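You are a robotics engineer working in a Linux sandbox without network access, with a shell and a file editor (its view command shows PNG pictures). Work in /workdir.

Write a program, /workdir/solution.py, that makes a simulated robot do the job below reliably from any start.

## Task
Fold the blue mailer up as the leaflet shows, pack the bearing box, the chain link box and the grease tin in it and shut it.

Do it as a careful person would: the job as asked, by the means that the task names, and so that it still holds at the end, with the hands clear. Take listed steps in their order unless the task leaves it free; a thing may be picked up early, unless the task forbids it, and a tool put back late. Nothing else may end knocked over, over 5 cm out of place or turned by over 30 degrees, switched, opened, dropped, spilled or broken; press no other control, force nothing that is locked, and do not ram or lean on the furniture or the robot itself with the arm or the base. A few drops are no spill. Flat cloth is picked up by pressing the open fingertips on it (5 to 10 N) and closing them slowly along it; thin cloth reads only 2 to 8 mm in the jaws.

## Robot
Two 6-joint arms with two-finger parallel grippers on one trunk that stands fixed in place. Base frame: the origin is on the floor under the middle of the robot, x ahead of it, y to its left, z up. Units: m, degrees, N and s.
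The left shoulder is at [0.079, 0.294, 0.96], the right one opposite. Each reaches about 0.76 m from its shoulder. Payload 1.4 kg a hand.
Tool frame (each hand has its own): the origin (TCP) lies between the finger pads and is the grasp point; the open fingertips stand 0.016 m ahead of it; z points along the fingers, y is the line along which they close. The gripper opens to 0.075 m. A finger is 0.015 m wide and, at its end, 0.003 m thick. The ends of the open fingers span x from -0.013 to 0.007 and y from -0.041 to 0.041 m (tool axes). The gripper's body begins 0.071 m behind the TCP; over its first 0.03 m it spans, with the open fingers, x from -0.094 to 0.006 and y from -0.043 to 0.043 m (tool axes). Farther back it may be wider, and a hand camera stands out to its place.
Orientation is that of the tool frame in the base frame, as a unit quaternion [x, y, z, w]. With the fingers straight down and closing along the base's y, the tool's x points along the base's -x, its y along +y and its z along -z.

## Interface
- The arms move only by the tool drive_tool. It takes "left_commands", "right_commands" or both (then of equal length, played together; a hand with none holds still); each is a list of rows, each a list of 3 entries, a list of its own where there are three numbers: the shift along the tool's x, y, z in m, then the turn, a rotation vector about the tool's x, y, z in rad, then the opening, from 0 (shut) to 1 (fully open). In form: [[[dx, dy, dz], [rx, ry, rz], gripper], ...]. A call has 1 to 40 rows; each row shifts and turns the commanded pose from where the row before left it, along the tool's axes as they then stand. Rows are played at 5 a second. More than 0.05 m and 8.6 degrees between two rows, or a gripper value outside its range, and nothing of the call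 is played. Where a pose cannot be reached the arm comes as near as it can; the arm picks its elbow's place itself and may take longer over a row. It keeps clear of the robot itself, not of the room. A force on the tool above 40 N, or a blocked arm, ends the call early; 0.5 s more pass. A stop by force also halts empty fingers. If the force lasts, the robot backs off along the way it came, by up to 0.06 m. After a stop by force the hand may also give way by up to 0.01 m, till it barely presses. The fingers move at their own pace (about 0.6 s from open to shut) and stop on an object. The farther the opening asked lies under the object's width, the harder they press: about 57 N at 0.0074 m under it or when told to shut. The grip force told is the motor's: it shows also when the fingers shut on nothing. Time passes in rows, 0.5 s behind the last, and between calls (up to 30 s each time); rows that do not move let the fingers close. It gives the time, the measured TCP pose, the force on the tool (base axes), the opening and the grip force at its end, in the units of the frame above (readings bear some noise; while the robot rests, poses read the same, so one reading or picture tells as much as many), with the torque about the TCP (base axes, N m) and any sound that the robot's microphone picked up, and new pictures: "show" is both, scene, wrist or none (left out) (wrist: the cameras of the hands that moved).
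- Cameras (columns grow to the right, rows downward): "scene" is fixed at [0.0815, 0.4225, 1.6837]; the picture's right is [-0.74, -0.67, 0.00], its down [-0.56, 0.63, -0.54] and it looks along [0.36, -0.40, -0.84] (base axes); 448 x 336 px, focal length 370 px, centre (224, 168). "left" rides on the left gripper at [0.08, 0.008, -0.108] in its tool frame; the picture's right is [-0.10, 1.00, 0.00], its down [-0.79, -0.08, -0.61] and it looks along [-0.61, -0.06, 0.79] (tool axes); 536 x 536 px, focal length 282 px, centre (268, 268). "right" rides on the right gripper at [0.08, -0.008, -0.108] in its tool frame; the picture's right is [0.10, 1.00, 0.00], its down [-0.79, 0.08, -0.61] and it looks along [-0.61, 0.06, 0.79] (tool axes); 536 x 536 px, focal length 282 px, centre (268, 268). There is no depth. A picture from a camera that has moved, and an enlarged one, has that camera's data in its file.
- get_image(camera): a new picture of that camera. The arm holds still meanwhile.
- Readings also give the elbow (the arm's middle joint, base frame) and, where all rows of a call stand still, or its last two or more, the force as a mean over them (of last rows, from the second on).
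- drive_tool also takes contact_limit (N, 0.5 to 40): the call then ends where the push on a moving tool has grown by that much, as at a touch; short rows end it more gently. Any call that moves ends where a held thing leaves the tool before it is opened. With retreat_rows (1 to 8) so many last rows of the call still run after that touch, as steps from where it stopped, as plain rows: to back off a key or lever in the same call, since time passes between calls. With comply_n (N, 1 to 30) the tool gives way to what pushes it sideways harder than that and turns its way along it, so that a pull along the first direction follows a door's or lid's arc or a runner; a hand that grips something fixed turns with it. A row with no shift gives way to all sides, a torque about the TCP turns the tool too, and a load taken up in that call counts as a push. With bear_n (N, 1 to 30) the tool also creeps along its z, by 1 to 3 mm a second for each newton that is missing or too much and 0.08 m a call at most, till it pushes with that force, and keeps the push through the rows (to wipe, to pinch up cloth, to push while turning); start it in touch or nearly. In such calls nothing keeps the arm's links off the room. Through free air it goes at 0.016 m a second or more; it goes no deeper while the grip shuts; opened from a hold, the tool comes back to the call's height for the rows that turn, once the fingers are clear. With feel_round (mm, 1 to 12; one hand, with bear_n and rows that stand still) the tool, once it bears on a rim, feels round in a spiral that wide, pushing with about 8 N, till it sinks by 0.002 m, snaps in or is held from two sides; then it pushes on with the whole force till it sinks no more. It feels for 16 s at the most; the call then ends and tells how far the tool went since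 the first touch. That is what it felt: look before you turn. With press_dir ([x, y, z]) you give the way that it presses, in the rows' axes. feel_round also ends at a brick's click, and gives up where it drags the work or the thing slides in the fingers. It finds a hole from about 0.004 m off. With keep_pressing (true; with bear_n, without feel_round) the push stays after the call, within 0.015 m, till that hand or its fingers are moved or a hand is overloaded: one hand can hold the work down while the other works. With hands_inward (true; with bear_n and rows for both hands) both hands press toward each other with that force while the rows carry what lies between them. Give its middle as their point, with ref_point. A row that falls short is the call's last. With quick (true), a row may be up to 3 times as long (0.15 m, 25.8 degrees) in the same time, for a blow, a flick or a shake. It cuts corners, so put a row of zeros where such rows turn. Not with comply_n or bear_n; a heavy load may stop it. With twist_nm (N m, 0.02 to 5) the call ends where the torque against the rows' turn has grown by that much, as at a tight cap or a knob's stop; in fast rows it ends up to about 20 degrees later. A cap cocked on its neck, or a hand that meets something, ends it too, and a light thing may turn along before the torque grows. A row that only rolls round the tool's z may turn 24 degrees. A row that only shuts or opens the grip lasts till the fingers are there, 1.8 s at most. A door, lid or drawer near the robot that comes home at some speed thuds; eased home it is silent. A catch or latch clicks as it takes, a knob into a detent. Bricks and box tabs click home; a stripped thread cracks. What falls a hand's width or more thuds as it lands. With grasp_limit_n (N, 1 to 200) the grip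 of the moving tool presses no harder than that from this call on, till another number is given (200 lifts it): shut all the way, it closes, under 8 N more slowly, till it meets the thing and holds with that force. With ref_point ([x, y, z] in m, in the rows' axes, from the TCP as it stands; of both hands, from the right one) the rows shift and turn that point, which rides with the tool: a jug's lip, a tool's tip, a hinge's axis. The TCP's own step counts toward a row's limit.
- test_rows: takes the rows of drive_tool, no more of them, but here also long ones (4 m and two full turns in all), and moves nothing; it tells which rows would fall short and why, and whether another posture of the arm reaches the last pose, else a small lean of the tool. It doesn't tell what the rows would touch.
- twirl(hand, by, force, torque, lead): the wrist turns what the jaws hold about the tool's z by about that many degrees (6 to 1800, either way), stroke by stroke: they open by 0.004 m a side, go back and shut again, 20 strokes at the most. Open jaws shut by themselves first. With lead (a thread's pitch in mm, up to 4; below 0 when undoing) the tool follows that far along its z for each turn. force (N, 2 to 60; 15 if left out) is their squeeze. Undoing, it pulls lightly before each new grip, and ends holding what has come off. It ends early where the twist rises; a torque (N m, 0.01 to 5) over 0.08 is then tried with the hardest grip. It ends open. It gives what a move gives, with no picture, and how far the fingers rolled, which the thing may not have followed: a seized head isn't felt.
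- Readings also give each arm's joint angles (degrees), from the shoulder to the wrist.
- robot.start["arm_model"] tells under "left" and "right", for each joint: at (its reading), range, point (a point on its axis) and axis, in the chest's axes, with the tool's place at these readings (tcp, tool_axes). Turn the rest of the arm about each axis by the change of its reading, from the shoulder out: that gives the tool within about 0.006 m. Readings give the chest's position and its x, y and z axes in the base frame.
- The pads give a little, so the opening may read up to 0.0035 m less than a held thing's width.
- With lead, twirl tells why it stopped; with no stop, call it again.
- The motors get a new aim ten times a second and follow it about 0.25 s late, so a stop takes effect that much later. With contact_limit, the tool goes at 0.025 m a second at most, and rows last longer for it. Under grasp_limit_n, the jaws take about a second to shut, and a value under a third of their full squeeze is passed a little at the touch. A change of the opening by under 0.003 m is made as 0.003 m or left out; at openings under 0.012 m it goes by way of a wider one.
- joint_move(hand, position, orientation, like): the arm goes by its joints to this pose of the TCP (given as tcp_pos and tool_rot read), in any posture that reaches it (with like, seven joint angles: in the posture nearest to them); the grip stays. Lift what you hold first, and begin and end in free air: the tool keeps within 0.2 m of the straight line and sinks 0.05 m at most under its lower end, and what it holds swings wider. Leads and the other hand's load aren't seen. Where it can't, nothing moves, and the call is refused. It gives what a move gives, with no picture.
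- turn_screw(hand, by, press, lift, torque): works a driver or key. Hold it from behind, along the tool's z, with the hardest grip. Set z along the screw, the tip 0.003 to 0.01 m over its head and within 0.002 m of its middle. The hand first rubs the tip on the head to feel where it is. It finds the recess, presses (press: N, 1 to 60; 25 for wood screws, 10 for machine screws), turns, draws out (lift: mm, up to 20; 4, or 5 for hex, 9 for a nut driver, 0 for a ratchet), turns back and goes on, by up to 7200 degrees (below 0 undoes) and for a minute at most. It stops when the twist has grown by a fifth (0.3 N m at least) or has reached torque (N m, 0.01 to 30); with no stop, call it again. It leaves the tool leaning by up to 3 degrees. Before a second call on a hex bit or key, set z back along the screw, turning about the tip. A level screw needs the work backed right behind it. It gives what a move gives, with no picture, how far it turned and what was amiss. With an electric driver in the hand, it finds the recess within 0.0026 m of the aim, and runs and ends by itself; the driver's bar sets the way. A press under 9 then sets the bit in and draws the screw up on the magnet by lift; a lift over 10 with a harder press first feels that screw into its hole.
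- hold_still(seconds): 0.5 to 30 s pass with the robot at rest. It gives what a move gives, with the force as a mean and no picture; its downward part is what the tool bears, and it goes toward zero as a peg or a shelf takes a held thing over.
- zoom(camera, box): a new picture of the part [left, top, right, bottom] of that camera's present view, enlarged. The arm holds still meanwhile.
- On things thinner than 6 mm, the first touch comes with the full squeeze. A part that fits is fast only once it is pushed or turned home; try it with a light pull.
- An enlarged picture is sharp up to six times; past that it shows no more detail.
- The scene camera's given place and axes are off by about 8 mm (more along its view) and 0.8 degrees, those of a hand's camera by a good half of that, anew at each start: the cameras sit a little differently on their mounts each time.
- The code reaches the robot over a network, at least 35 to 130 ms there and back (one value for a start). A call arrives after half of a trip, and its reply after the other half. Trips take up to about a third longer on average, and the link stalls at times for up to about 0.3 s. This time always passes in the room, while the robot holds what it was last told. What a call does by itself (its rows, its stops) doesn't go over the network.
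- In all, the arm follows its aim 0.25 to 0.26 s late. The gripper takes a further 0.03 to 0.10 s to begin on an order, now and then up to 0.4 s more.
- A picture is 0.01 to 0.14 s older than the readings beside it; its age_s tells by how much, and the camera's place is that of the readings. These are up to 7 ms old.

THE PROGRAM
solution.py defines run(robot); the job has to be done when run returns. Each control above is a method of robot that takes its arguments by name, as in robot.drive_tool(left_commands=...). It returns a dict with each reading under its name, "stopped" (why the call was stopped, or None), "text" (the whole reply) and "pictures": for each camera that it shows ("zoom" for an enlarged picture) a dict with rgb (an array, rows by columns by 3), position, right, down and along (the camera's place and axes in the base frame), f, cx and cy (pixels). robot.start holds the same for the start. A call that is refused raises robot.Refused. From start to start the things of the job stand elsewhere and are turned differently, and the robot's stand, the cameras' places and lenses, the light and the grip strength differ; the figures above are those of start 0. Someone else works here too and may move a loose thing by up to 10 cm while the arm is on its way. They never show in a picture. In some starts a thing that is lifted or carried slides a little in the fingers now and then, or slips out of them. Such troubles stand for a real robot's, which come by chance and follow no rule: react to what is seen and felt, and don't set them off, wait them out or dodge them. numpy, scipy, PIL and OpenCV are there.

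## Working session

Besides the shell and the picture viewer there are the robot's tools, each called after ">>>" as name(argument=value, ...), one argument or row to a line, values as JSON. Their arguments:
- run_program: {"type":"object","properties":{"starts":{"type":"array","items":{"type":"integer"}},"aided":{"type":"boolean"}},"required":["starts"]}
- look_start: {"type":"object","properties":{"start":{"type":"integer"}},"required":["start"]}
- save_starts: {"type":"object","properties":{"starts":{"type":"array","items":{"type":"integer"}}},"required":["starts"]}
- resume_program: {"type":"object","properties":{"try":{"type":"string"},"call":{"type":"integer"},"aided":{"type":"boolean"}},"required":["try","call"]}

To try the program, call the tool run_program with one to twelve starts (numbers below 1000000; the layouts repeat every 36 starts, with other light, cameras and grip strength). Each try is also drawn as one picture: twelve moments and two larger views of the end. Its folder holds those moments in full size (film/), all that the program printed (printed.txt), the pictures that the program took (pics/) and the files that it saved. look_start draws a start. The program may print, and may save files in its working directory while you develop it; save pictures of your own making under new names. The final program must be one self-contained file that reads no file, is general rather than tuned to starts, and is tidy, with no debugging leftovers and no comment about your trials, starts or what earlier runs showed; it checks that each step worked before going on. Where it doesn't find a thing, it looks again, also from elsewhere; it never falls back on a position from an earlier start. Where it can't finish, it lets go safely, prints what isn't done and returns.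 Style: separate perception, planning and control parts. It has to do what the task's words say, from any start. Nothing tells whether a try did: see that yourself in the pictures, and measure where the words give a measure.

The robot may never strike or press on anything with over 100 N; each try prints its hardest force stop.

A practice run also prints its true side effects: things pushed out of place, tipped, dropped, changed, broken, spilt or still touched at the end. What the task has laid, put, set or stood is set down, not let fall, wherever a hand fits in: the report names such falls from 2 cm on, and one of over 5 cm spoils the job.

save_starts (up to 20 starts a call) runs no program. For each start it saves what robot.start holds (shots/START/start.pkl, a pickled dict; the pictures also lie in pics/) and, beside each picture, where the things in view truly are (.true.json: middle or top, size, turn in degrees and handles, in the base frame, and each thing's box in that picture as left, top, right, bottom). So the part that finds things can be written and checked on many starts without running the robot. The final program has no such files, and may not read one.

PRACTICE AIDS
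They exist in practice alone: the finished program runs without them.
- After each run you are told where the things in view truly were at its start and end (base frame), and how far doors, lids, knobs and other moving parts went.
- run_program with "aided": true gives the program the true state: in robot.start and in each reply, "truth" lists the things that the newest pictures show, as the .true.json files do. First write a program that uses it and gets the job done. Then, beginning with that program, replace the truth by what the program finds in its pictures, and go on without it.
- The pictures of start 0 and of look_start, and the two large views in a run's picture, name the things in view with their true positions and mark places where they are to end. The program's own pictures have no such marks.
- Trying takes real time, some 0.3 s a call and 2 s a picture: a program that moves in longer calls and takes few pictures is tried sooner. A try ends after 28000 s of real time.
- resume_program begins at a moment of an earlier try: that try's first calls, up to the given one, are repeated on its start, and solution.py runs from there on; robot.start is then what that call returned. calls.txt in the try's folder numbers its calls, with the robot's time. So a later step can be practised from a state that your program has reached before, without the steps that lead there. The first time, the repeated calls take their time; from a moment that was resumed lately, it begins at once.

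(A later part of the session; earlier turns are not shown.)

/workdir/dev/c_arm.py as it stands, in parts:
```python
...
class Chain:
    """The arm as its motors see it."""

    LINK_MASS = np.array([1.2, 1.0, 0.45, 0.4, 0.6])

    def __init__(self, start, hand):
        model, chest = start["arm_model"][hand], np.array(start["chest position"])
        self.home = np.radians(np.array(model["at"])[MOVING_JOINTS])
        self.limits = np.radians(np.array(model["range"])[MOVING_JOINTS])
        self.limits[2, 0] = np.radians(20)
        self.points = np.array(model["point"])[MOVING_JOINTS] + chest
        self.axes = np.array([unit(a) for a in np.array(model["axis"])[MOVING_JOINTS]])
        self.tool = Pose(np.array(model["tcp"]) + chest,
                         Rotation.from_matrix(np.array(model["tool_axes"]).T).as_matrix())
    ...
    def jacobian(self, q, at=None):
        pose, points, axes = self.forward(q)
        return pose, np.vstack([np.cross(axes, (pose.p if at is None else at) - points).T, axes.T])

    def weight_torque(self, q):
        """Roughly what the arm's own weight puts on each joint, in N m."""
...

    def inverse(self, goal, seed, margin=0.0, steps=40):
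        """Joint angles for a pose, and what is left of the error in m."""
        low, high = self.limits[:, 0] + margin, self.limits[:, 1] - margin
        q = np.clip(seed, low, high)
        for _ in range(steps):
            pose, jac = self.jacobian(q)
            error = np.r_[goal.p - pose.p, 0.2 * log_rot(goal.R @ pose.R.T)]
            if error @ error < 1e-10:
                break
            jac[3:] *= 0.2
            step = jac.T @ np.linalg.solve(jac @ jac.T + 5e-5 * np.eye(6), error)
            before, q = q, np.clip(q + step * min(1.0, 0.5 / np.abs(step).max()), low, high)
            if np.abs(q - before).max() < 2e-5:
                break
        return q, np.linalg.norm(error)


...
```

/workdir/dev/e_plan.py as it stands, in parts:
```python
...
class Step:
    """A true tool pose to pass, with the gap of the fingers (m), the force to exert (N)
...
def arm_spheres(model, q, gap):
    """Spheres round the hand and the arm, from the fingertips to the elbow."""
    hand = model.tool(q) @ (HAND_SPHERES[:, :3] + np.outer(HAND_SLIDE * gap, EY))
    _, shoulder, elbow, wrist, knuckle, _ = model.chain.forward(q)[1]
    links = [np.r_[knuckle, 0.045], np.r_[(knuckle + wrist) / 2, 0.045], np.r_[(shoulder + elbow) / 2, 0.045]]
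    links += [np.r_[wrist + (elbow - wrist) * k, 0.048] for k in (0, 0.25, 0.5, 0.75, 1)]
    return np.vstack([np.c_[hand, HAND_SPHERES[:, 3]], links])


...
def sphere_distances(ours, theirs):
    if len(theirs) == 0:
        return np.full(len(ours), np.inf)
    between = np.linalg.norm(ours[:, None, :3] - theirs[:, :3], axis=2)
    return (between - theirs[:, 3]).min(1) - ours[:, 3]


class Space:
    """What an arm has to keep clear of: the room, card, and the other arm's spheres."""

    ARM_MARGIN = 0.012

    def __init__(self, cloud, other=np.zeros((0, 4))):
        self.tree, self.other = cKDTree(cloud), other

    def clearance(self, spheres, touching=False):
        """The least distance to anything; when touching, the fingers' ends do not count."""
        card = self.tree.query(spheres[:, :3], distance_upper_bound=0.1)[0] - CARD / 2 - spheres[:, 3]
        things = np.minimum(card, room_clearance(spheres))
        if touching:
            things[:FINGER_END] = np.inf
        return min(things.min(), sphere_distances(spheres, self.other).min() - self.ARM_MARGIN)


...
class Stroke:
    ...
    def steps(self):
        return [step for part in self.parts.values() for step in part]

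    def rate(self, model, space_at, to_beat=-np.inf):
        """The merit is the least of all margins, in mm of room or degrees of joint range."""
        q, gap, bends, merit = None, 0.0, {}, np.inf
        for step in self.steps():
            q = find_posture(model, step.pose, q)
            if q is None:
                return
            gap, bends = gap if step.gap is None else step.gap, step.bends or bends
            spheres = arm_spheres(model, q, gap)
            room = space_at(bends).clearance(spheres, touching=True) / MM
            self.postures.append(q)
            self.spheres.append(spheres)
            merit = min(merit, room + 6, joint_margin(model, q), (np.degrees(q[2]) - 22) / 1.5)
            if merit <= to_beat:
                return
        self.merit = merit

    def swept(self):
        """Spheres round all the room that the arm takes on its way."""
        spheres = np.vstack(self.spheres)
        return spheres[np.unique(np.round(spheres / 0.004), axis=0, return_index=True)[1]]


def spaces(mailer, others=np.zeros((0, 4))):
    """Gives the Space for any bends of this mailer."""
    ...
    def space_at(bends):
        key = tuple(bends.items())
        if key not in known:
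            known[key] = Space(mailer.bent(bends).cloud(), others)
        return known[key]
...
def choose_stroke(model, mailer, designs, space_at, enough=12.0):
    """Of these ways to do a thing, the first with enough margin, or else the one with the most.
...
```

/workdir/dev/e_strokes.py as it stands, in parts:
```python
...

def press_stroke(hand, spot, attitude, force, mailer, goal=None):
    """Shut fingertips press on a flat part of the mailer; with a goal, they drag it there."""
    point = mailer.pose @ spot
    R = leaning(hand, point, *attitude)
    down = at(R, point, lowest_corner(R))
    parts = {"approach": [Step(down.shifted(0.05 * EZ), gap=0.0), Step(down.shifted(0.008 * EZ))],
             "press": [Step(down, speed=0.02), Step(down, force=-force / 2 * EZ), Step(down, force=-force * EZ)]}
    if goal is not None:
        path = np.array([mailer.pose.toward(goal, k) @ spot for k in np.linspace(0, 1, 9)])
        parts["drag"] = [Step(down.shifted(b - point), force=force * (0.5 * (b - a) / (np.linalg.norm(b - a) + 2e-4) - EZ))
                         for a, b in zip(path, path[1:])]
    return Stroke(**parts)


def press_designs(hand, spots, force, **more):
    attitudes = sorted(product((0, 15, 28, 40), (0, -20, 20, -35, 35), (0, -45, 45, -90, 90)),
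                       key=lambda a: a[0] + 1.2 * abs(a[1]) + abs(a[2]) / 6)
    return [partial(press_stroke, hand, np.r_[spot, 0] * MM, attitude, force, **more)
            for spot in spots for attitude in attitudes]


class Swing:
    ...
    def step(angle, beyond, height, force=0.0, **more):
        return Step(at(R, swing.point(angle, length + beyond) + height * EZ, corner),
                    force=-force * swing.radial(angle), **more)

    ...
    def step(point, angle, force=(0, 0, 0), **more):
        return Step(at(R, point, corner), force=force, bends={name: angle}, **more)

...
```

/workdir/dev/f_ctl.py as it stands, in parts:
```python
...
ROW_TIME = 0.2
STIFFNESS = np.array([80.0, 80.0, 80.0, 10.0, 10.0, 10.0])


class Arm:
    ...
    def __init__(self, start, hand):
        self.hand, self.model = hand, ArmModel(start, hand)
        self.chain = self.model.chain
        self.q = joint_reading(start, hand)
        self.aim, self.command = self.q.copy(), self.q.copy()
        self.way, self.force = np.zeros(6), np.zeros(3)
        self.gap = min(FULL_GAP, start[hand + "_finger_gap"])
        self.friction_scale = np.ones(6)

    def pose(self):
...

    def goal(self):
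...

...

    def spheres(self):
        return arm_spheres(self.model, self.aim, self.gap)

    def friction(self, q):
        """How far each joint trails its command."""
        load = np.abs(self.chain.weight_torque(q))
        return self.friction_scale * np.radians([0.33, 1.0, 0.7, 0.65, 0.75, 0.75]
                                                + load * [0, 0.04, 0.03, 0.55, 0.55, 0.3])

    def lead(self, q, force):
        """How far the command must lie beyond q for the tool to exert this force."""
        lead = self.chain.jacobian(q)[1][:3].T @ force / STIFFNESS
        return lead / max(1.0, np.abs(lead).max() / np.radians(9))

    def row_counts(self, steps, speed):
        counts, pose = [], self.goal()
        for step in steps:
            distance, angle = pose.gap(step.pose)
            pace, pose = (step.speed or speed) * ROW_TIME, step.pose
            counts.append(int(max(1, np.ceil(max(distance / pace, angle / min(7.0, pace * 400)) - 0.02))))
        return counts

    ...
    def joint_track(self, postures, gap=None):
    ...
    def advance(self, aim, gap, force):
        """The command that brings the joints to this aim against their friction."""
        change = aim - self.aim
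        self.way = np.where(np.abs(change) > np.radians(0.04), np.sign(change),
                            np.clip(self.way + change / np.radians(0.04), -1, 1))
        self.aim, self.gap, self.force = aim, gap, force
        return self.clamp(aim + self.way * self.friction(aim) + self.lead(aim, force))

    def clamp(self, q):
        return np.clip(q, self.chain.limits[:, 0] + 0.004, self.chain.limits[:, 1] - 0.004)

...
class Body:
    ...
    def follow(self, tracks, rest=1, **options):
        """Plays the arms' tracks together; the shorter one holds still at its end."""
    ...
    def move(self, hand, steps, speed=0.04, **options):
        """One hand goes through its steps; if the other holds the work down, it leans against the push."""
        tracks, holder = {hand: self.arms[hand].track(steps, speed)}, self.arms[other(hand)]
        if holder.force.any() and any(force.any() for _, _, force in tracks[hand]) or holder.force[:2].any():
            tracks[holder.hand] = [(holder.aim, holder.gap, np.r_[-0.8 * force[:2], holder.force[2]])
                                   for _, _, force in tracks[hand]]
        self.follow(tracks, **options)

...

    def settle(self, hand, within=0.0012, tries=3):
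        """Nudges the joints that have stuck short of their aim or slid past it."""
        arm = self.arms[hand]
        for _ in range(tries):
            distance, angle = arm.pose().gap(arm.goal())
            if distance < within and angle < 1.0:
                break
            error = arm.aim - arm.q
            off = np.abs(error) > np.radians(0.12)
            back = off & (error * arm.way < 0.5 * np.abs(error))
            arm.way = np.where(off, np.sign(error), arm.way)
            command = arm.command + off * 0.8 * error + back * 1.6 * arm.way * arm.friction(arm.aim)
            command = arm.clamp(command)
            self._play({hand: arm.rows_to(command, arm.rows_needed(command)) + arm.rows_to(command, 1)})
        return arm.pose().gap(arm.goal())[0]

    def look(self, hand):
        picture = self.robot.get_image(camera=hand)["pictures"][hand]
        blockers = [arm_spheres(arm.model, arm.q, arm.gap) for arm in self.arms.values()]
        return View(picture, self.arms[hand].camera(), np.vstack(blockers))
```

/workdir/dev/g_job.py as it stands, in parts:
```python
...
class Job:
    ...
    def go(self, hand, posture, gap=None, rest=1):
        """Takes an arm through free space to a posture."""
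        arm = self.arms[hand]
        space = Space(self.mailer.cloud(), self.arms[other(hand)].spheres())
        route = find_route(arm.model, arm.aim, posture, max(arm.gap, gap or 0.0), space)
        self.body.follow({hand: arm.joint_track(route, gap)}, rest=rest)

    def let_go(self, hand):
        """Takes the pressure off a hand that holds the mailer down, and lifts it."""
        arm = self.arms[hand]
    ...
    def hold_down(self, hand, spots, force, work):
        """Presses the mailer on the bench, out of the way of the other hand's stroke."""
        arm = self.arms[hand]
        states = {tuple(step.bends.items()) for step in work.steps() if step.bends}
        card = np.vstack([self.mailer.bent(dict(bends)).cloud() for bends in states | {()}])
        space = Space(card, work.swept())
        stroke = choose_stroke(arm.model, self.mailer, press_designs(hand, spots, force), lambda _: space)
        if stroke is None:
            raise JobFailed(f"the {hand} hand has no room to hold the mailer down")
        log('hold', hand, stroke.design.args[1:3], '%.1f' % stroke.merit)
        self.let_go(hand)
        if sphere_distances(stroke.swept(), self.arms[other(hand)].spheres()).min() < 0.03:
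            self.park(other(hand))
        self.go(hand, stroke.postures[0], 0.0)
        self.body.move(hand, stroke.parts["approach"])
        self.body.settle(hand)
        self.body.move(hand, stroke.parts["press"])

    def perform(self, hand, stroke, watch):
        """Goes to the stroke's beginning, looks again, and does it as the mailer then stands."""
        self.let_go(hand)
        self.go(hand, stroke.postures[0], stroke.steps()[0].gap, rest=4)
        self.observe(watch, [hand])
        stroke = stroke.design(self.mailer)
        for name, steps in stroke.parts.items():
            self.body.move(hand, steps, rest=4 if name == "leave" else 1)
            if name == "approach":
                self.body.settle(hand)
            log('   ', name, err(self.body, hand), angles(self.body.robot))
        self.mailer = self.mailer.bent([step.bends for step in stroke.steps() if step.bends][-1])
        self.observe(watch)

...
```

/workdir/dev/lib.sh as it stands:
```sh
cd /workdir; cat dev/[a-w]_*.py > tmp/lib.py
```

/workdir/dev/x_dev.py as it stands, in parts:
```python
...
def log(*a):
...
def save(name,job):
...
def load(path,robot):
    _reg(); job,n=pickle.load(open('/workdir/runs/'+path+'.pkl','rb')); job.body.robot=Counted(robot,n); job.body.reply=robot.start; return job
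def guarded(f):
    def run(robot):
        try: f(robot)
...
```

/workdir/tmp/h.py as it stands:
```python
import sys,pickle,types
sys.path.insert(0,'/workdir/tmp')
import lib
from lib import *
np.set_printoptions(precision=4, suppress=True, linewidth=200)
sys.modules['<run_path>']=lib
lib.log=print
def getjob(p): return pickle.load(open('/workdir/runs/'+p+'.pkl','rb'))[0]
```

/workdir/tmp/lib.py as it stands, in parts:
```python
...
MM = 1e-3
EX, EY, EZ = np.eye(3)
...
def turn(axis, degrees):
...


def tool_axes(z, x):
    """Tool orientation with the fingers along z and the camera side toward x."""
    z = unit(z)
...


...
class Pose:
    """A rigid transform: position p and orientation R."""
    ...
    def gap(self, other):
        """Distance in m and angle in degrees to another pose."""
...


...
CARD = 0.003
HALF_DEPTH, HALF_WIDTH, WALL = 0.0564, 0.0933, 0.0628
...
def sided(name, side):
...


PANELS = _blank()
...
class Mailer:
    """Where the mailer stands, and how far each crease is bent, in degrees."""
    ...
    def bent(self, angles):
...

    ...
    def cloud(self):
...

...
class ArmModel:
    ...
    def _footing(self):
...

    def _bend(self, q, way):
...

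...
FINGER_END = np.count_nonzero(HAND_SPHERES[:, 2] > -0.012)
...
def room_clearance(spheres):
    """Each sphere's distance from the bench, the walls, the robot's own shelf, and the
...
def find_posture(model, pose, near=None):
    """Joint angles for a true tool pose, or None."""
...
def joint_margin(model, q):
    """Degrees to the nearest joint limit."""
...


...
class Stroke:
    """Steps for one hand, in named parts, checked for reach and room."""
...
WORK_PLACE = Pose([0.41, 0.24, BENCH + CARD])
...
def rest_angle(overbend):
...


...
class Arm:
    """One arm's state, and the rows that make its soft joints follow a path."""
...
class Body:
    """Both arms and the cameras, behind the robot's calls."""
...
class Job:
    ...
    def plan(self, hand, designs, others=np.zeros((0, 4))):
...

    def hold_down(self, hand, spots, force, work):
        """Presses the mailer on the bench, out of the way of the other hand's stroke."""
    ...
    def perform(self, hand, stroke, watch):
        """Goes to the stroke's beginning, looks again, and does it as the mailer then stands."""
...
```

```bash
cd /workdir; python3 - <<'E'
s=open('/workdir/dev/f_ctl.py').read()
s=s.replace('''STIFFNESS = np.array([80.0, 80.0, 80.0, 10.0, 10.0, 10.0])
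''','')
s=s.replace('''        self.friction_scale = np.ones(6)
''','''        self.trim = np.zeros((2, 6))
''')
a=s.index('    def spheres(self):'); b=s.index('    def row_counts')
s=s[:a]+'''    def spheres(self):
        """The room that the arm takes, both where it is and where it is told to be."""
        return np.vstack([arm_spheres(self.model, q, self.gap) for q in (self.aim, self.command)])

    def lag(self):
        """How far each joint trails its command, for the way it last went."""
        load = np.abs(self.chain.weight_torque(self.aim))
        friction = np.radians([0.33, 0.4, 0.7, 0.5, 0.6, 0.6] + load * [0, 0.09, 0.02, 0.7, 0.7, 0])
        forward = (1 + self.way) / 2
        return self.way * friction + forward * self.trim[1] + (1 - forward) * self.trim[0]

    def learn_lag(self, shared):
        """Takes what the resting arm is short of its aim into the lag, part of it for both ways."""
        forward = (1 + self.way) / 2
        self.trim += np.maximum([1 - forward, forward], shared) * np.clip(self.aim - self.q, -0.015, 0.015)

'''+s[b:]
s=s.replace('''        self.aim, self.gap, self.force = aim, gap, force
        return self.clamp(aim + self.way * self.friction(aim) + self.lead(aim, force))
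''','''        self.aim, self.gap, self.force = aim, gap, force
        self.trim *= np.exp(-np.abs(change).max())
        return self.clamp(aim + self.lag() + self.chain.lead(aim, force))
''')
a=s.index('    def settle('); b=s.index('    def look(')
s=s[:a]+'''    def settle(self, hand, within=0.001, tries=4):
        """Nudges the joints that have stuck short of their aim or slid past it."""
        arm = self.arms[hand]
        for attempt in range(tries):
            distance, angle = arm.pose().gap(arm.goal())
            arm.learn_lag(0.0 if attempt else 0.4)
            if distance < within and angle < 1.0:
                break
            error = arm.aim - arm.q
            arm.way = np.where(np.abs(error) > np.radians([0.06, 0.06, 0.08, 0.15, 0.15, 0.4]), np.sign(error), arm.way)
            self.follow({hand: [(arm.aim, arm.gap, arm.force)]}, rest=2)
            log('      settle',np.round(np.degrees(error),2),'%.1f'%(distance*1e3))

'''+s[b:]
open('/workdir/dev/f_ctl.py','w').write(s)
s=open('/workdir/dev/c_arm.py').read()
s=s.replace('''    LINK_MASS = np.array([1.2, 1.0, 0.45, 0.4, 0.6])
''','''    LINK_MASS = np.array([1.2, 1.0, 0.45, 0.4, 0.6])
    STIFFNESS = np.array([80.0, 80.0, 80.0, 10.0, 10.0, 10.0])
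''')
s=s.replace('''    def inverse(self, goal, seed, margin''','''    def lead(self, q, force):
        """How far the command must lie beyond q for the tool to exert this force, as far as is safe."""
        if not force.any():
            return np.zeros(6)
        lead = self.jacobian(q)[1][:3].T @ force / self.STIFFNESS
        return lead / max(1.0, np.abs(lead).max() / np.radians(9))

    def inverse(self, goal, seed, margin''')
open('/workdir/dev/c_arm.py','w').write(s)
s=open('/workdir/dev/e_plan.py').read()
s=s.replace("np.r_[knuckle, 0.045], np.r_[(knuckle + wrist) / 2, 0.045]","np.r_[knuckle, 0.052], np.r_[(knuckle + wrist) / 2, 0.05]").replace("* k, 0.048]","* k, 0.054]")
s=s.replace("ARM_MARGIN = 0.012","ARM_MARGIN = 0.018")
s=s.replace('''        return min(things.min(), sphere_distances(spheres, self.other).min() - self.ARM_MARGIN)
''','''        return min(things.min(), self.arm_clearance(spheres))

    def arm_clearance(self, spheres):
        return sphere_distances(spheres, self.other).min() - self.ARM_MARGIN
''')
s=s.replace('''            room = space_at(bends).clearance(spheres, touching=True) / MM
            self.postures.append(q)
            self.spheres.append(spheres)
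            merit = min(merit, room + 6,''','''            room = space_at(bends).clearance(spheres, touching=True)
            self.postures.append(q)
            self.spheres.append(spheres)
            if step.force.any():
                self.spheres.append(arm_spheres(model, q + model.chain.lead(q, step.force), gap))
                room = min(room, space_at(bends).arm_clearance(self.spheres[-1]))
            merit = min(merit, room / MM + 6,''')
open('/workdir/dev/e_plan.py','w').write(s)
s=open('/workdir/dev/e_strokes.py').read()
s=s.replace('''def press_stroke(hand, spot, attitude, force, mailer, goal=None):
    """Shut fingertips press on a flat part of the mailer; with a goal, they drag it there."""''','''def press_stroke(hand, spot, attitude, force, mailer, push=None, goal=None):
    """Shut fingertips press on a flat part of the mailer, to bear a push or to drag it to a goal."""''')
s=s.replace('''    if goal is not None:
''','''    if push is not None:
        parts["brace"] = [Step(down, force=bracing(push, -force))]
    if goal is not None:
''')
s=s.replace('''def press_stroke(''','''def bracing(push, lift):
    return np.r_[-0.8 * push[:2], lift]


def press_stroke(''')
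open('/workdir/dev/e_strokes.py','w').write(s)
s=open('/workdir/dev/f_ctl.py').read()
s=s.replace("np.r_[-0.8 * force[:2], holder.force[2]]","bracing(force, holder.force[2])")
open('/workdir/dev/f_ctl.py','w').write(s)
s=open('/workdir/dev/g_job.py').read()
s=s.replace('''        stroke = choose_stroke(arm.model, self.mailer, press_designs(hand, spots, force), lambda _: space)''','''        push = max((step.force for step in work.steps()), key=lambda force: np.linalg.norm(force[:2]))
        stroke = choose_stroke(arm.model, self.mailer, press_designs(hand, spots, force, push=push), lambda _: space)''')
s=s.replace('''        self.body.follow({hand: arm.joint_track(route, gap)}, rest=rest)
''','''        self.body.follow({hand: arm.joint_track(route, gap)}, rest=rest)
        if rest > 2:
            arm.learn_lag(0.4)
''')
s=s.replace('''rest=4 if name == "leave" else 1)''','''rest={"leave": 4, "approach": 2}.get(name, 1))''')
s=s.replace('''        self.body.move(hand, stroke.parts["approach"])
        self.body.settle(hand)
''','''        self.body.move(hand, stroke.parts["approach"], rest=2)
        self.body.settle(hand, 0.003)
''')
open('/workdir/dev/g_job.py','w').write(s)
s=open('/workdir/dev/x_dev.py').read()
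s=s.replace("job.body.reply=robot.start; return job","job.body.reply=robot.start\n    for a in job.arms.values(): a.__dict__.setdefault('trim',np.zeros((2,6)))\n    return job")
open('/workdir/dev/x_dev.py','w').write(s)
E
cat > tmp/t.py <<'E'
from h import *
job=getjob('022_start0/c1'); L=.0626; M=job.mailer
import time
for y in (-.06,-.04,-.02,0):
  for lean in (0,-8):
    for flip in (1,-1):
      w=choose_stroke(job.arms['left'].model,M,[partial(lift_stroke,'front',y,L,lean,flip)],spaces(M))
      if w is None: continue
      sp=Space(M.cloud(),w.swept()); out=[]
      for spot in ((35,-40),(35,-70),(35,-110),(85,-70),(85,-115)):
        s=choose_stroke(job.arms['right'].model,M,press_designs('right',[spot],14,push=6*EX),lambda _:sp)
        out.append(None if s is None else (s.design.args[2],round(s.merit)))
      print(y,lean,flip,round(w.merit),out)
E
sh dev/lib.sh; cd tmp; python3 t.py
```

```text
-0.06 0 1 31 [None, None, ((40, 20, -45), 1), None, ((40, 20, 0), 6)]
-0.06 0 -1 5 [None, ((40, 35, 0), 8), ((28, 20, 0), 10), None, ((40, 20, 0), 6)]
-0.06 -8 1 31 [None, ((40, 35, 0), 8), ((40, 20, -45), 3), None, ((40, 20, 0), 6)]
-0.06 -8 -1 10 [None, ((40, 35, 0), 8), ((28, 20, 0), 10), ((40, 0, -45), 1), ((40, 20, 0), 6)]
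-0.04 0 1 31 [None, ((40, 35, 0), 8), ((40, 20, -45), 3), None, ((40, 20, 0), 6)]
-0.04 0 -1 10 [None, ((40, 35, 0), 8), ((28, 20, 0), 10), ((40, 20, 45), 0), ((40, 20, 0), 6)]
-0.04 -8 1 31 [None, ((40, 35, 0), 8), ((40, 20, 0), 7), None, ((40, 20, 0), 6)]
-0.04 -8 -1 14 [((28, 35, 90), 2), ((40, 20, 0), 13), ((28, 20, 45), 11), ((40, 20, 45), 0), ((40, 0, 0), 15)]
-0.02 0 1 31 [None, ((40, 35, 0), 8), ((40, 20, 0), 6), None, ((40, 20, 0), 6)]
-0.02 0 -1 14 [((28, 35, 90), 1), ((40, 20, 0), 16), ((28, 20, 45), 16), ((40, 0, -90), 2), ((40, 0, 0), 19)]
-0.02 -8 1 31 [None, ((40, 20, -45), 11), ((28, 20, 0), 10), ((40, 20, 45), 0), ((40, 0, 0), 7)]
-0.02 -8 -1 19 [((40, 20, 0), 8), ((40, 20, 0), 22), ((40, 0, -45), 17), ((40, 0, -90), 2), ((40, 0, 0), 22)]
0 0 1 31 [None, ((40, 20, -45), 11), ((28, 20, 0), 10), None, ((40, 0, -45), 7)]
0 0 -1 19 [((40, 20, 0), 10), ((40, 20, 0), 22), ((40, 0, -45), 20), ((40, 0, 0), 4), ((40, 0, 0), 22)]
0 -8 1 31 [((40, 20, -45), 8), ((40, 20, -45), 11), ((28, 0, -45), 21), ((40, 20, 45), 0), ((40, 0, 0), 22)]
0 -8 -1 24 [((40, 20, 0), 10), ((40, 20, 0), 22), ((28, 0, 0), 12), ((40, 0, -45), 11), ((40, 0, 0), 22)]
```

```bash
cd /workdir; cat > tmp/t.py <<'E'
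from h import *
job=getjob('022_start0/c1'); model=job.arms['left'].model
def pose(M,wall,th,e,psi,flip,rho=.038,s=.040):
    ear='ear_'+wall+'_left'; B=M.bent({wall:th,ear:e}); P=B.panels[ear]; sg=1 if wall=='back' else -1
    p=P@[sg*(.0564+rho),.0899+s,-.0015]; u=P.R[:,1]; h=sg*P.R[:,0]
    z=-np.cos(np.radians(psi))*u-np.sin(np.radians(psi))*h
    return Pose(p,tool_axes(z,flip*h)),B
def merit(M,wall,th,e,psi,flip):
    P,B=pose(M,wall,th,e,psi,flip)
    if P.R[2,2]>-.2: return -9
    q=find_posture(model,P)
    if q is None: return -9
    S=arm_spheres(model,q,.003); ear='ear_'+wall+'_left'
    cloud=np.vstack([B.panels[n]@p.cloud for n,p in PANELS.items() if n!=ear])
    if (B.panels[ear]@PANELS[ear].outline)[:,2].min()<.738: return -9
    return min(Space(cloud).clearance(S,True)*1e3+6,joint_margin(model,q),(np.degrees(q[2])-22)/1.5)
M=Mailer(WORK_PLACE)
TH=list(range(0,166,15)); E=list(range(-70,100,10)); PS=list(range(-45,61,15))
for wall in ('back','front'):
  for flip in (-1,1):
    G=np.array([[[merit(M,wall,t,e,p,flip) for p in PS] for e in E] for t in TH])
    print(wall,flip,'best per theta',G.max((1,2)).round())
    V=np.minimum(G[0],15).copy(); C=np.zeros_like(V); back=[]
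    for k in range(1,len(TH)):
        N=np.full_like(V,-99); NC=np.zeros_like(V); Bk={}
        for i in range(len(E)):
            for j in range(len(PS)):
                c=[(round(min(V[a,b],G[k,i,j])),-C[a,b]-abs(b-j)-.1*abs(a-i),(a,b)) for a in range(max(0,i-2),min(len(E),i+3)) for b in range(max(0,j-1),min(len(PS),j+2))]
                N[i,j],c2,Bk[i,j]=max(c); NC[i,j]=-c2
        V,C=N,NC; back.append(Bk)
        if TH[k] in (90,120,135,150,165):
            ij=np.unravel_index((V-.01*C).argmax(),V.shape); path=[ij]
            for Bk in back[::-1]: path.append(Bk[path[-1]])
            print('  ',TH[k],V.max(),[(E[i],PS[j]) for i,j in path[::-1]])
E
cd tmp; time python3 t.py
```

```text
back -1 best per theta [56. 58. 59. 50. 43. 36. 22. -3. -3. -9. -9. -9.]
   90 15.0 [(70, 0), (70, 15), (70, 30), (70, 45), (70, 45), (70, 45), (70, 45)]
   120 -3.0 [(60, 0), (60, 15), (50, 15), (30, 15), (30, 30), (30, 45), (30, 45), (20, 45), (10, 45)]
   135 -9.0 [(-70, -45), (-70, -45), (-70, -45), (-70, -45), (-70, -45), (-70, -45), (-70, -45), (-70, -45), (-70, -45), (-70, -45)]
   150 -9.0 [(-70, -45), (-70, -45), (-70, -45), (-70, -45), (-70, -45), (-70, -45), (-70, -45), (-70, -45), (-70, -45), (-70, -45), (-70, -45)]
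   165 -9.0 [(-70, -45), (-70, -45), (-70, -45), (-70, -45), (-70, -45), (-70, -45), (-70, -45), (-70, -45), (-70, -45), (-70, -45), (-70, -45), (-70, -45)]
back 1 best per theta [-9. -9.  7. 13. 22. 26. 20. 22. 26. 38. 46. 56.]
   90 -9.0 [(-70, -45), (-70, -45), (-70, -45), (-70, -45), (-70, -45), (-70, -45), (-70, -45)]
   120 -9.0 [(-70, -45), (-70, -45), (-70, -45), (-70, -45), (-70, -45), (-70, -45), (-70, -45), (-70, -45), (-70, -45)]
   135 -9.0 [(-70, -45), (-70, -45), (-70, -45), (-70, -45), (-70, -45), (-70, -45), (-70, -45), (-70, -45), (-70, -45), (-70, -45)]
   150 -9.0 [(-70, -45), (-70, -45), (-70, -45), (-70, -45), (-70, -45), (-70, -45), (-70, -45), (-70, -45), (-70, -45), (-70, -45), (-70, -45)]
   165 -9.0 [(-70, -45), (-70, -45), (-70, -45), (-70, -45), (-70, -45), (-70, -45), (-70, -45), (-70, -45), (-70, -45), (-70, -45), (-70, -45), (-70, -45)]
front -1 best per theta [-8. -9. -9. -9.  4. 24. 31. 37. 43. 45. 52. 56.]
   90 -9.0 [(-70, -45), (-70, -45), (-70, -45), (-70, -45), (-70, -45), (-70, -45), (-70, -45)]
   120 -9.0 [(-70, -45), (-70, -45), (-70, -45), (-70, -45), (-70, -45), (-70, -45), (-70, -45), (-70, -45), (-70, -45)]
   135 -9.0 [(-70, -45), (-70, -45), (-70, -45), (-70, -45), (-70, -45), (-70, -45), (-70, -45), (-70, -45), (-70, -45), (-70, -45)]
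   150 -9.0 [(-70, -45), (-70, -45), (-70, -45), (-70, -45), (-70, -45), (-70, -45), (-70, -45), (-70, -45), (-70, -45), (-70, -45), (-70, -45)]
   165 -9.0 [(-70, -45), (-70, -45), (-70, -45), (-70, -45), (-70, -45), (-70, -45), (-70, -45), (-70, -45), (-70, -45), (-70, -45), (-70, -45), (-70, -45)]
front 1 best per theta [53. 54. 53. 52. 48. 42. 41. 39. 28. 24. 16.  6.]
   90 15.0 [(30, 45), (30, 45), (30, 45), (30, 45), (30, 45), (30, 45), (10, 45)]
   120 15.0 [(30, 45), (30, 45), (30, 45), (30, 45), (30, 45), (30, 45), (10, 45), (0, 45), (-20, 45)]
   135 15.0 [(30, 45), (30, 45), (30, 45), (30, 45), (30, 45), (30, 45), (10, 45), (0, 45), (-20, 45), (-30, 45)]
   150 15.0 [(30, 45), (30, 45), (30, 45), (30, 45), (30, 45), (30, 45), (10, 45), (-10, 45), (-30, 30), (-30, 30), (-30, 15)]
   165 6.0 [(30, 45), (30, 45), (30, 45), (30, 45), (30, 45), (30, 45), (10, 45), (-10, 45), (-30, 30), (-30, 30), (-30, 30), (-30, 15)]
real	0m13.227s
user	0m13.267s
sys	0m0.059s
```

```bash
cd /workdir; python3 - <<'E'
s=open('tmp/t.py').read()
s=s[:s.index('M=Mailer(WORK')]
open('tmp/carry.py','w').write(s)
E
cat > tmp/t.py <<'E'
from carry import *
def show(M,wall,flip,TH,E=range(-50,91,10),PS=range(-30,61,15)):
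    print(wall,flip,'rows psi, cols e',list(E))
    for t in TH:
        for p in PS:
            r=[merit(M,wall,t,e,p,flip) for e in E]
            if max(r)>8: print('%3d %3d'%(t,p),' '.join('%2d'%x if x>0 else ' .' for x in r))
M=Mailer(WORK_PLACE)
show(M,'back',1,(45,60,90,120,150,170))
show(M,'back',-1,(0,60,90,100))
E
cd tmp; python3 t.py
```

```text
back 1 rows psi, cols e [-50, -40, -30, -20, -10, 0, 10, 20, 30, 40, 50, 60, 70, 80, 90]
 45  15  .  .  .  .  .  .  .  . 10  .  .  .  .  .  .
 45  30  .  .  .  .  .  .  .  . 12  .  .  .  .  .  .
 60  30  .  .  .  .  .  .  .  9 22  7  .  .  .  .  .
 60  45  .  .  .  .  .  .  .  7 19  6  .  .  .  .  .
 60  60  .  .  .  .  .  .  .  . 11  4  .  .  .  .  .
 90  45  .  .  .  .  . 15 19 19 19 14  .  .  .  .  .
 90  60  .  .  .  4 10 10 10 10 11 11  .  .  .  .  .
120  45 11 16 23 26 21 10  0  .  .  .  .  .  .  .  .
120  60 13 12 11 10 10 10 10  .  .  .  .  .  .  .  .
150  30 35 34 33 19  .  .  .  .  .  .  .  .  .  .  .
150  45 39 35 30 26 11  .  .  .  .  .  .  .  .  .  .
150  60 13 12 11 10 10  2  .  .  .  .  .  .  .  .  .
170   0 10  .  .  .  .  .  .  .  .  .  .  .  .  .  .
170  15 37 30 21  7  .  .  .  .  .  .  .  .  .  .  .
170  30 46 38 29 13  .  .  .  .  .  .  .  .  .  .  .
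170  45 39 35 29 12  .  .  .  .  .  .  .  .  .  .  .
170  60 13 12 11 10  .  .  .  .  .  .  .  .  .  .  .
back -1 rows psi, cols e [-50, -40, -30, -20, -10, 0, 10, 20, 30, 40, 50, 60, 70, 80, 90]
  0 -30  .  .  .  .  .  .  .  3 23 33 41 47 52 55 55
  0 -15  .  .  .  .  .  .  .  . 18 27 33 37 40 42 44
  0   0  .  .  .  .  .  .  .  .  .  .  3 14 20 24 25
 60   0  .  .  .  .  .  .  .  .  .  .  3 11 14 18 19
 60  15  .  .  .  .  .  .  .  . 16 25 37 41 42 37 35
 60  30  .  .  .  .  .  .  .  1  8 16 24 31 36 38 40
 60  45  .  .  .  .  .  .  .  .  .  1  6 12 15 19 21
 90  45  .  .  .  .  .  .  .  .  .  1  6 12 15 19 21
```

```bash
cd /workdir; cat > tmp/carry.py <<'E'
from h import *
job=getjob('022_start0/c1')
def pose(M,wall,sd,th,e,psi,flip,rho=.038,s=.040):
    ear=sided('ear_'+wall,sd); B=M.bent({wall:th,ear:e}); P=B.panels[ear]; sg=1 if wall=='back' else -1
    p=P@[sg*(.0564+rho),sd*(.0899+s),-.0015]; u=sd*P.R[:,1]; h=sg*P.R[:,0]
    z=-np.cos(np.radians(psi))*u-np.sin(np.radians(psi))*h
    return Pose(p,tool_axes(z,flip*h)),B,ear
def merit(M,wall,sd,th,e,psi,flip):
    model=job.arms['left' if sd>0 else 'right'].model
    P,B,ear=pose(M,wall,sd,th,e,psi,flip)
    if P.R[2,2]>-.2 or (B.panels[ear]@PANELS[ear].outline)[:,2].min()<.738: return -9
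    q=find_posture(model,P)
    if q is None: return -9
    S=arm_spheres(model,q,.003)
    cloud=np.vstack([B.panels[n]@p.cloud for n,p in PANELS.items() if n!=ear])
    return min(Space(cloud).clearance(S,True)*1e3+6,joint_margin(model,q),(np.degrees(q[2])-22)/1.5)
E=list(range(-60,100,10)); PS=list(range(-30,61,15))
def dp(M,wall,sd,flip,TH,cap=20):
    G=np.array([[[merit(M,wall,sd,t,e,p,flip) for p in PS] for e in E] for t in TH])
    V=np.minimum(G[0],cap).copy(); C=np.zeros_like(V); back=[]
    for k in range(1,len(TH)):
        N=np.full_like(V,-99); NC=np.zeros_like(V); Bk={}
        for i in range(len(E)):
            for j in range(len(PS)):
                c=[(round(min(V[a,b],G[k,i,j])),-C[a,b]-abs(b-j)-.1*abs(a-i)**2,(a,b)) for a in range(max(0,i-3),min(len(E),i+4)) for b in range(max(0,j-1),min(len(PS),j+2))]
                N[i,j],c2,Bk[i,j]=max(c); NC[i,j]=-c2
        V,C=N,NC; back.append(Bk)
    ij=np.unravel_index((V-.01*C).argmax(),V.shape); path=[ij]
    for Bk in back[::-1]: path.append(Bk[path[-1]])
    return G.max((1,2)).round(),V.max(),[(E[i],PS[j]) for i,j in path[::-1]] if V.max()>0 else ''
E
cat > tmp/t.py <<'E'
from carry import *
TH=[0,22,45,68,90,110,130,150,170]
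for x,y,hd in ((.41,.24,0),(.385,.24,0),(.40,.26,20),(.40,.28,35),(.39,.24,-20)):
    M=Mailer(Pose([x,y,.743],turn(EZ,hd)))
    for sd,flip in ((1,1),(1,-1),(-1,-1),(-1,1)):
        print(x,y,hd,sd,flip,*dp(M,'back',sd,flip,TH[2:] if (sd,flip)!=(1,-1) else TH))
E
cd tmp; time python3 t.py
```

```text
0.41 0.24 0 1 1 [13. 22. 20. 22. 34. 43. 52.] 13.0 [(30, 30), (20, 45), (10, 45), (0, 45), (-10, 45), (-20, 45), (-20, 45)]
0.41 0.24 0 1 -1 [56. 58. 50. 41. 22. -3. -9. -9. -9.] -9.0 
0.41 0.24 0 -1 -1 [45. 33. 22. -3.  9. 17. 13.] -3.0 
0.41 0.24 0 -1 1 [-9. -9. -9. 11. 18. 37. 45.] -9.0 
0.385 0.24 0 1 1 [17. 24. 20. 22. 35. 43. 52.] 17.0 [(30, 30), (20, 45), (10, 45), (-10, 45), (-10, 45), (-20, 45), (-30, 45)]
0.385 0.24 0 1 -1 [56. 59. 49. 37. 22. -3. -9. -9. -9.] -9.0 
0.385 0.24 0 -1 -1 [48. 36. 22.  1. 11. 17. 13.] -3.0 
0.385 0.24 0 -1 1 [-9. -9.  2. 13. 34. 40. 46.] -9.0 
0.4 0.26 20 1 1 [17. 23. 22. 31. 43. 53. 53.] 17.0 [(20, 30), (10, 45), (0, 45), (-10, 45), (-10, 45), (-20, 45), (-30, 45)]
0.4 0.26 20 1 -1 [55. 59. 45. 32. 21. -3. -7. -9. -9.] -9.0 
0.4 0.26 20 -1 -1 [27. 33. 22. -3. -4.  1. -2.] -8.0 
0.4 0.26 20 -1 1 [-9. -9. -9. -9.  6. 13. 36.] -9.0 
0.4 0.28 35 1 1 [ 9. 20. 20. 30. 43. 55. 49.] 9.0 [(20, 45), (10, 45), (-10, 45), (-20, 45), (-30, 45), (-40, 45), (-50, 45)]
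0.4 0.28 35 1 -1 [58. 54. 41. 29. 19.  6.  1. -9. -9.] -9.0 
0.4 0.28 35 -1 -1 [20. 21. 14. -9. -3. -3. -7.] -9.0 
0.4 0.28 35 -1 1 [-9. -9. -9. -9. -8. 12. 16.] -9.0 
0.39 0.24 -20 1 1 [17. 27. 20. 12. 20. 43. 47.] 11.0 [(40, 15), (40, 30), (30, 45), (20, 60), (-10, 45), (-10, 45), (-20, 45)]
0.39 0.24 -20 1 -1 [55. 58. 50. 41. 22. -8. -9. -9. -9.] -9.0 
0.39 0.24 -20 -1 -1 [48. 36. 19. 22. 33. 33. 28.] -3.0 
0.39 0.24 -20 -1 1 [13. 13. 15. 23. 31. 36. 42.] -9.0 
real	0m33.807s
user	0m33.749s
sys	0m0.069s
```

```bash
cd /workdir; cat > tmp/t.py <<'E'
from carry import *
def show(M,wall,flip,TH,PS,E=range(-40,91,10)):
    print(wall,flip,'   ',' '.join('%2d'%abs(e) for e in E))
    for p in PS:
        for t in TH:
            r=[merit(M,wall,1,t,e,p,flip) for e in E]
            if max(r)>6: print('p%3d t%3d '%(p,t),' '.join('%2d'%x if x>0 else ' .' for x in r))
M=Mailer(Pose([.40,.24,.743]))
show(M,'back',-1,(0,25,55,65,75,85,95),(-5,5,20,30,40))
show(M,'back',1,(30,38,46,60,75,90,110,130),(25,35,45))
show(M,'front',1,(0,30,60,90,120,150,170),(25,35))
E
cd tmp; python3 t.py
```

```text
back -1     40 30 20 10  0 10 20 30 40 50 60 70 80 90
p -5 t  0   .  .  .  .  .  .  .  .  9 21 27 31 34 35
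p -5 t 25   .  .  .  .  .  .  . 24 32 41 51 56 58 57
p -5 t 55   .  .  .  .  .  .  .  .  .  3 11 15 19 20
p  5 t  0   .  .  .  .  .  .  .  .  .  .  7 15 19 21
p  5 t 25   .  .  .  .  .  .  .  4 27 39 46 50 53 55
p  5 t 55   .  .  .  .  .  .  .  0 12 26 36 37 32 29
p  5 t 65   .  .  .  .  .  .  .  .  .  4 11 13 16 17
p 20 t 25   .  .  .  .  .  .  .  .  . 17 28 35 39 40
p 20 t 55   .  .  .  .  .  .  . 20 27 34 38 42 44 44
p 20 t 65   .  .  .  .  .  .  8 20 27 34 38 39 34 32
p 20 t 75   .  .  .  .  .  .  .  5 10 18 22 24 23 21
p 30 t 25   .  .  .  .  .  .  .  .  .  . 10 18 23 26
p 30 t 55   .  .  .  .  .  .  .  8 16 24 31 36 38 40
p 30 t 65   .  .  .  .  .  .  1  8 16 24 31 36 38 40
p 30 t 75   .  .  .  .  .  .  1  8 16 24 31 36 31 29
p 30 t 85   .  .  .  .  .  .  1  8 16 19 21 22 21 19
p 40 t 55   .  .  .  .  .  .  .  1  7 13 18 22 26 29
p 40 t 65   .  .  .  .  .  .  .  1  7 13 18 22 26 29
p 40 t 75   .  .  .  .  .  0  .  1  7 13 18 22 26 29
p 40 t 85   .  .  .  .  .  0  .  1  7 13 18 22 26 27
p 40 t 95   .  .  .  .  .  0  .  1  7 13 18 17 16 16
back 1     40 30 20 10  0 10 20 30 40 50 60 70 80 90
p 25 t 38   .  .  .  .  .  .  . 10  .  .  .  .  .  .
p 25 t 46   .  .  .  .  .  .  . 16  2  .  .  .  .  .
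p 25 t 60   .  .  .  .  .  .  6 15  8  .  .  .  .  .
p 25 t 75   .  .  .  .  .  .  .  4  8  .  .  .  .  .
p 35 t 46   .  .  .  .  .  .  . 11  3  .  .  .  .  .
p 35 t 60   .  .  .  .  .  . 11 21  8  .  .  .  .  .
p 35 t 75   .  .  .  .  .  7 12 17 13  .  .  .  .  .
p 35 t110   .  .  . 10  0  .  .  .  .  .  .  .  .  .
p 35 t130  16 20 24  7  .  .  .  .  .  .  .  .  .  .
p 45 t 60   .  .  .  .  .  .  9 19  7  .  .  .  .  .
p 45 t 75   .  .  .  .  . 13 26 25 12  .  .  .  .  .
p 45 t 90   .  .  .  . 17 19 19 19 16  .  .  .  .  .
p 45 t110   .  9 19 21 14  7  0  .  .  .  .  .  .  .
p 45 t130  35 30 26 19  5  .  .  .  .  .  .  .  .  .
front 1     40 30 20 10  0 10 20 30 40 50 60 70 80 90
p 25 t  0   .  .  .  .  .  .  0 25 33 23 16 13 12 12
p 25 t 30   .  .  .  .  .  . 13 32 37 40 42 45 46 48
p 25 t 60   .  .  .  .  .  .  6 10  8  6  5  5  5  6
p 25 t120  25 18  6  .  .  .  .  .  .  .  .  .  .  .
p 25 t150   4 16  3  .  .  .  .  .  .  .  .  .  .  .
p 35 t  0   .  .  .  .  .  .  2 23 31 29 23 17 13 11
p 35 t 30   .  .  .  .  .  0 24 38 47 54 52 51 49 48
p 35 t 60   .  .  .  .  .  8 18 24 22 20 19 18 18 19
p 35 t 90   8  8  8  8  5  5  .  .  .  .  .  .  .  .
p 35 t120  21 31 21 10  .  .  .  .  .  .  .  .  .  .
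p 35 t150   3 11  .  .  .  .  .  .  .  .  .  .  .  .
```

```bash
cd /workdir; cat > tmp/t.py <<'E'
from carry import *
model=job.arms['left'].model
print(np.degrees(model.chain.limits).T, np.degrees(model.errors[:6]))
for x,y,hd in ((.40,.24,0),(.40,.24,-20),(.39,.28,25)):
  M=Mailer(Pose([x,y,.743],turn(EZ,hd)))
  for th,e,psi in ((45,20,35),(45,30,35),(45,45,35),(45,60,35),(45,45,15),(70,45,45),(90,45,45),(90,10,45),(130,-20,45),(170,-30,45)):
    P,B,ear=pose(M,'back',1,th,e,psi,1,.04,.041)
    for roll in (-1.5,1.5):
      q,miss=model.chain.inverse(model._footing().inverse()@P,np.r_[0,.6,1.5,1,1.5,roll],margin=-.8,steps=80)
      if miss<1e-3 and abs(q[5])<3.1:
        S=arm_spheres(model,q-model._bend(q,0),.003); cloud=np.vstack([B.panels[n]@p.cloud for n,p in PANELS.items() if n!=ear])
        print(hd,th,e,psi,np.degrees(q).round(),'room %.0f card %.0f'%(room_clearance(S)[FINGER_END:].min()*1e3,(cKDTree(cloud).query(S[:,:3])[0]-S[:,3])[FINGER_END:].min()*1e3)); break
E
cd tmp; python3 t.py
```

```text
[[-148.  -88.   20.  -88.    2. -118.]
 [ 173.  118.  175.   88.  178.  118.]] [ 0.0764  0.5055 -0.1502  1.6405 -1.8863 -1.0047]
0 45 20 35 [-28.  83.  41.  99.  54.  90.] room 21 card 20
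0 45 30 35 [-27.  67.  66.  79.  55. 102.] room 36 card 34
0 45 45 35 [-25.  50.  90.  57.  59. 120.] room 48 card 45
0 45 60 35 [-21.  37. 107.  40.  66. 139.] room 58 card 49
0 45 45 15 [-29.  47. 107.  33.  42. 124.] room 30 card 28
0 70 45 45 [-27.  39. 113.  31.  57. 113.] room 43 card 35
0 90 45 45 [-32.  39. 130.  -1.  47. 108.] room 19 card 17
0 90 10 45 [-31.  60.  82.  58.  49.  62.] room 19 card 17
0 130 -20 45 [-30.  55.  89.  44.  45.  22.] room 32 card 24
0 170 -30 45 [-34.  45. 122.  -7.  31.  10.] room 27 card 25
-20 45 45 35 [-19.  67.  58.  80.  63. 106.] room 48 card 45
-20 45 60 35 [-16.  50.  85.  57.  67. 122.] room 58 card 49
-20 45 45 15 [-23.  62.  76.  63.  46. 104.] room 30 card 28
-20 70 45 45 [-22.  53.  86.  53.  59.  96.] room 43 card 35
-20 90 45 45 [-27.  50. 103.  30.  45.  87.] room 19 card 17
-20 90 10 45 [-23. 102.  -4. 111.  54.  48.] room 19 card 17
-20 130 -20 45 [-22. 108. -20. 112.  48.   6.] room 32 card 21
-20 170 -30 45 [-27.  58.  89.  36.  28. -17.] room 27 card 25
25 45 20 35 [-43.  60.  88.  69.  49.  99.] room -9 card 20
25 45 30 35 [-42.  49. 102.  54.  50. 113.] room 20 card 34
25 45 45 35 [-38.  35. 118.  36.  56. 134.] room 48 card 45
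25 45 60 35 [-31.  24. 129.  24.  66. 155.] room 58 card 49
25 45 45 15 [-42.  34. 136.   4.  43. 142.] room 30 card 28
25 70 45 45 [-39.  26. 138.  10.  58. 129.] room 43 card 35
25 90 45 45 [-42.  32. 155. -31.  52. 126.] room -1 card 17
25 90 10 45 [-46.  45. 115.  31.  47.  75.] room 19 card 17
25 130 -20 45 [-44.  40. 120.  18.  45.  37.] room 27 card 24
25 170 -30 45 [-47.  39. 149. -44.  37.  28.] room 0 card 25
```

```bash
cd /workdir; cat >> dev/e_strokes.py <<'E'
def carry_stroke(wall, slant, flip, path, mailer):
    """Pinches the wall's left ear and turns the wall by it, there and back to where it will rest.

    path: the ear's angle for some angles of the wall, up to the highest."""
    ear, outward = sided("ear_" + wall, 1), 1 if wall == "back" else -1
    now, ear_now, top = mailer.angles[wall], mailer.angles[ear], path[-1][0]
    spot = np.array([outward * (HALF_DEPTH + 0.034 + slant * 0.00022), 0.128, -CARD / 2])
    grip = Pose(spot, tool_axes(turn(EZ, -outward * slant) @ -EY, flip * outward * EX))

    def held(angle, ear_angle=None, **more):
        bends = {wall: angle, ear: np.interp(angle, *zip(*path)) if ear_angle is None else ear_angle}
        return Step(mailer.bent(bends).panels[ear] @ grip, bends=bends, **more)

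    first, rest = held(now), max(now, rest_angle(top))
    start = Pose(held(now, ear_now).pose.p, first.pose.R)
    gap = 0.018 + 0.0007 * abs(first.bends[ear] - ear_now)
    angles = np.linspace(now, top, 2 + int(top - now) // 8)[1:]
    last = held(rest)
    return Stroke(
        approach=[Step(start @ Pose(-0.06 * EZ), gap=gap), Step(start @ Pose(-0.03 * EZ))],
        grasp=[Step(start), Step(first.pose, gap=0.006, bends=first.bends), Step(first.pose, gap=0.0)],
        work=[held(a, force=-2 * EZ) for a in angles],
        back=[held(a, force=-2 * EZ) for a in angles[-2::-1] if a > rest + 3] + [last],
        release=[Step(last.pose, gap=0.024)] * 3,
        leave=[Step(last.pose @ Pose(-0.03 * EZ)), Step(last.pose @ Pose(-0.06 * EZ))])


E
cat > dev/e13.py <<'E'
def lift_ear(job,wall):
    sg=1 if wall=='back' else -1; ear='ear_'+wall+'_left'
    s=job.plan('left',[partial(lift_stroke,ear,sg*-.005,.0525,0,flip,top=60) for flip in (-1,1)])
    job.hold_down('right',[(sg*35,-185)],14,s)
    job.perform('left',s,{ear:15})
def carries(wall,slants,flip,paths):
    return [partial(carry_stroke,wall,sl,flip,p) for p in paths for sl in slants]
def back_test(job):
    W={'back':10,'ear_back_left':15}
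    lift_ear(job,'back')
    s=job.plan('left',carries('back',(0,-5,-10),-1,[((0,e),(20,80),(t,80)) for t in (62,55) for e in (50,60,70)]),job.arms['right'].spheres())
    job.perform('left',s,W); save('c2',job)
    s=job.plan('left',carries('back',(36,30),-1,[((30,e),(60,70),(t,70)) for t in (92,85) for e in (60,70,80)]),job.arms['right'].spheres())
    job.perform('left',s,W); save('c3',job)
    s=job.plan('left',carries('back',(40,36,44),1,[((50,e),(75,25),(90,8),(110,-12),(130,-25),(170,-35)) for e in (30,35,40)]),job.arms['right'].spheres())
    job.perform('left',s,W); save('c4',job)
@guarded
def run(robot):
    job=load('022_start0/c1',robot); back_test(job)
E
cat > tmp/dry.py <<'E'
from h import *
import lib
def dry(job):
    for a in job.arms.values(): a.__dict__.setdefault('trim',np.zeros((2,6)))
    class R:
        n=0; T={}; t=0
        def drive_tool(s,**k): s.n+=1; return dict(stopped=None,text='')
    job.body.robot=R(); job.body.reply={'left_force':0,'right_force':0}
    lib.Job.observe=lambda *a,**k:None; lib.Body.settle=lambda *a,**k:None; lib.Arm.learn_lag=lambda *a:None
    lib.save=lambda *a:None; lib.err=lambda *a:''; lib.angles=lambda *a:''; lib.guarded=lambda f:f
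    lib.log=lambda *a: None if str(a[0]).startswith('  ') else print(*a)
    return job
def use(f): exec(open('/workdir/dev/'+f).read(),lib.__dict__)
E
cat > tmp/t.py <<'E'
from dry import *
job=dry(getjob('022_start0/c1')); use('e13.py'); lib.back_test(job)
E
sh dev/lib.sh; cd tmp; time python3 t.py
```

```text
plan left lift_stroke ('ear_back_left', -0.005, 0.0525, 0, -1) 23.8
hold right (array([ 0.035, -0.185,  0.   ]), (15, 0, -45)) 14.8
plan left carry_stroke ('back', 0, -1, ((0, 70), (20, 80), (55, 80))) 6.4
plan left carry_stroke ('back', 30, -1, ((30, 80), (60, 70), (85, 70))) 7.0Traceback (most recent call last):
  File "/workdir/tmp/t.py", line 2, in <module>
    job=dry(getjob('022_start0/c1')); use('e13.py'); lib.back_test(job)
                                                     ~~~~~~~~~~~~~^^^^^
  File "<string>", line 15, in back_test
  File "/workdir/tmp/lib.py", line 1338, in plan
    raise JobFailed(f"the {hand} hand has no room to work")
lib.JobFailed: the left hand has no room to work

real	0m2.089s
user	0m2.002s
sys	0m0.172s
```

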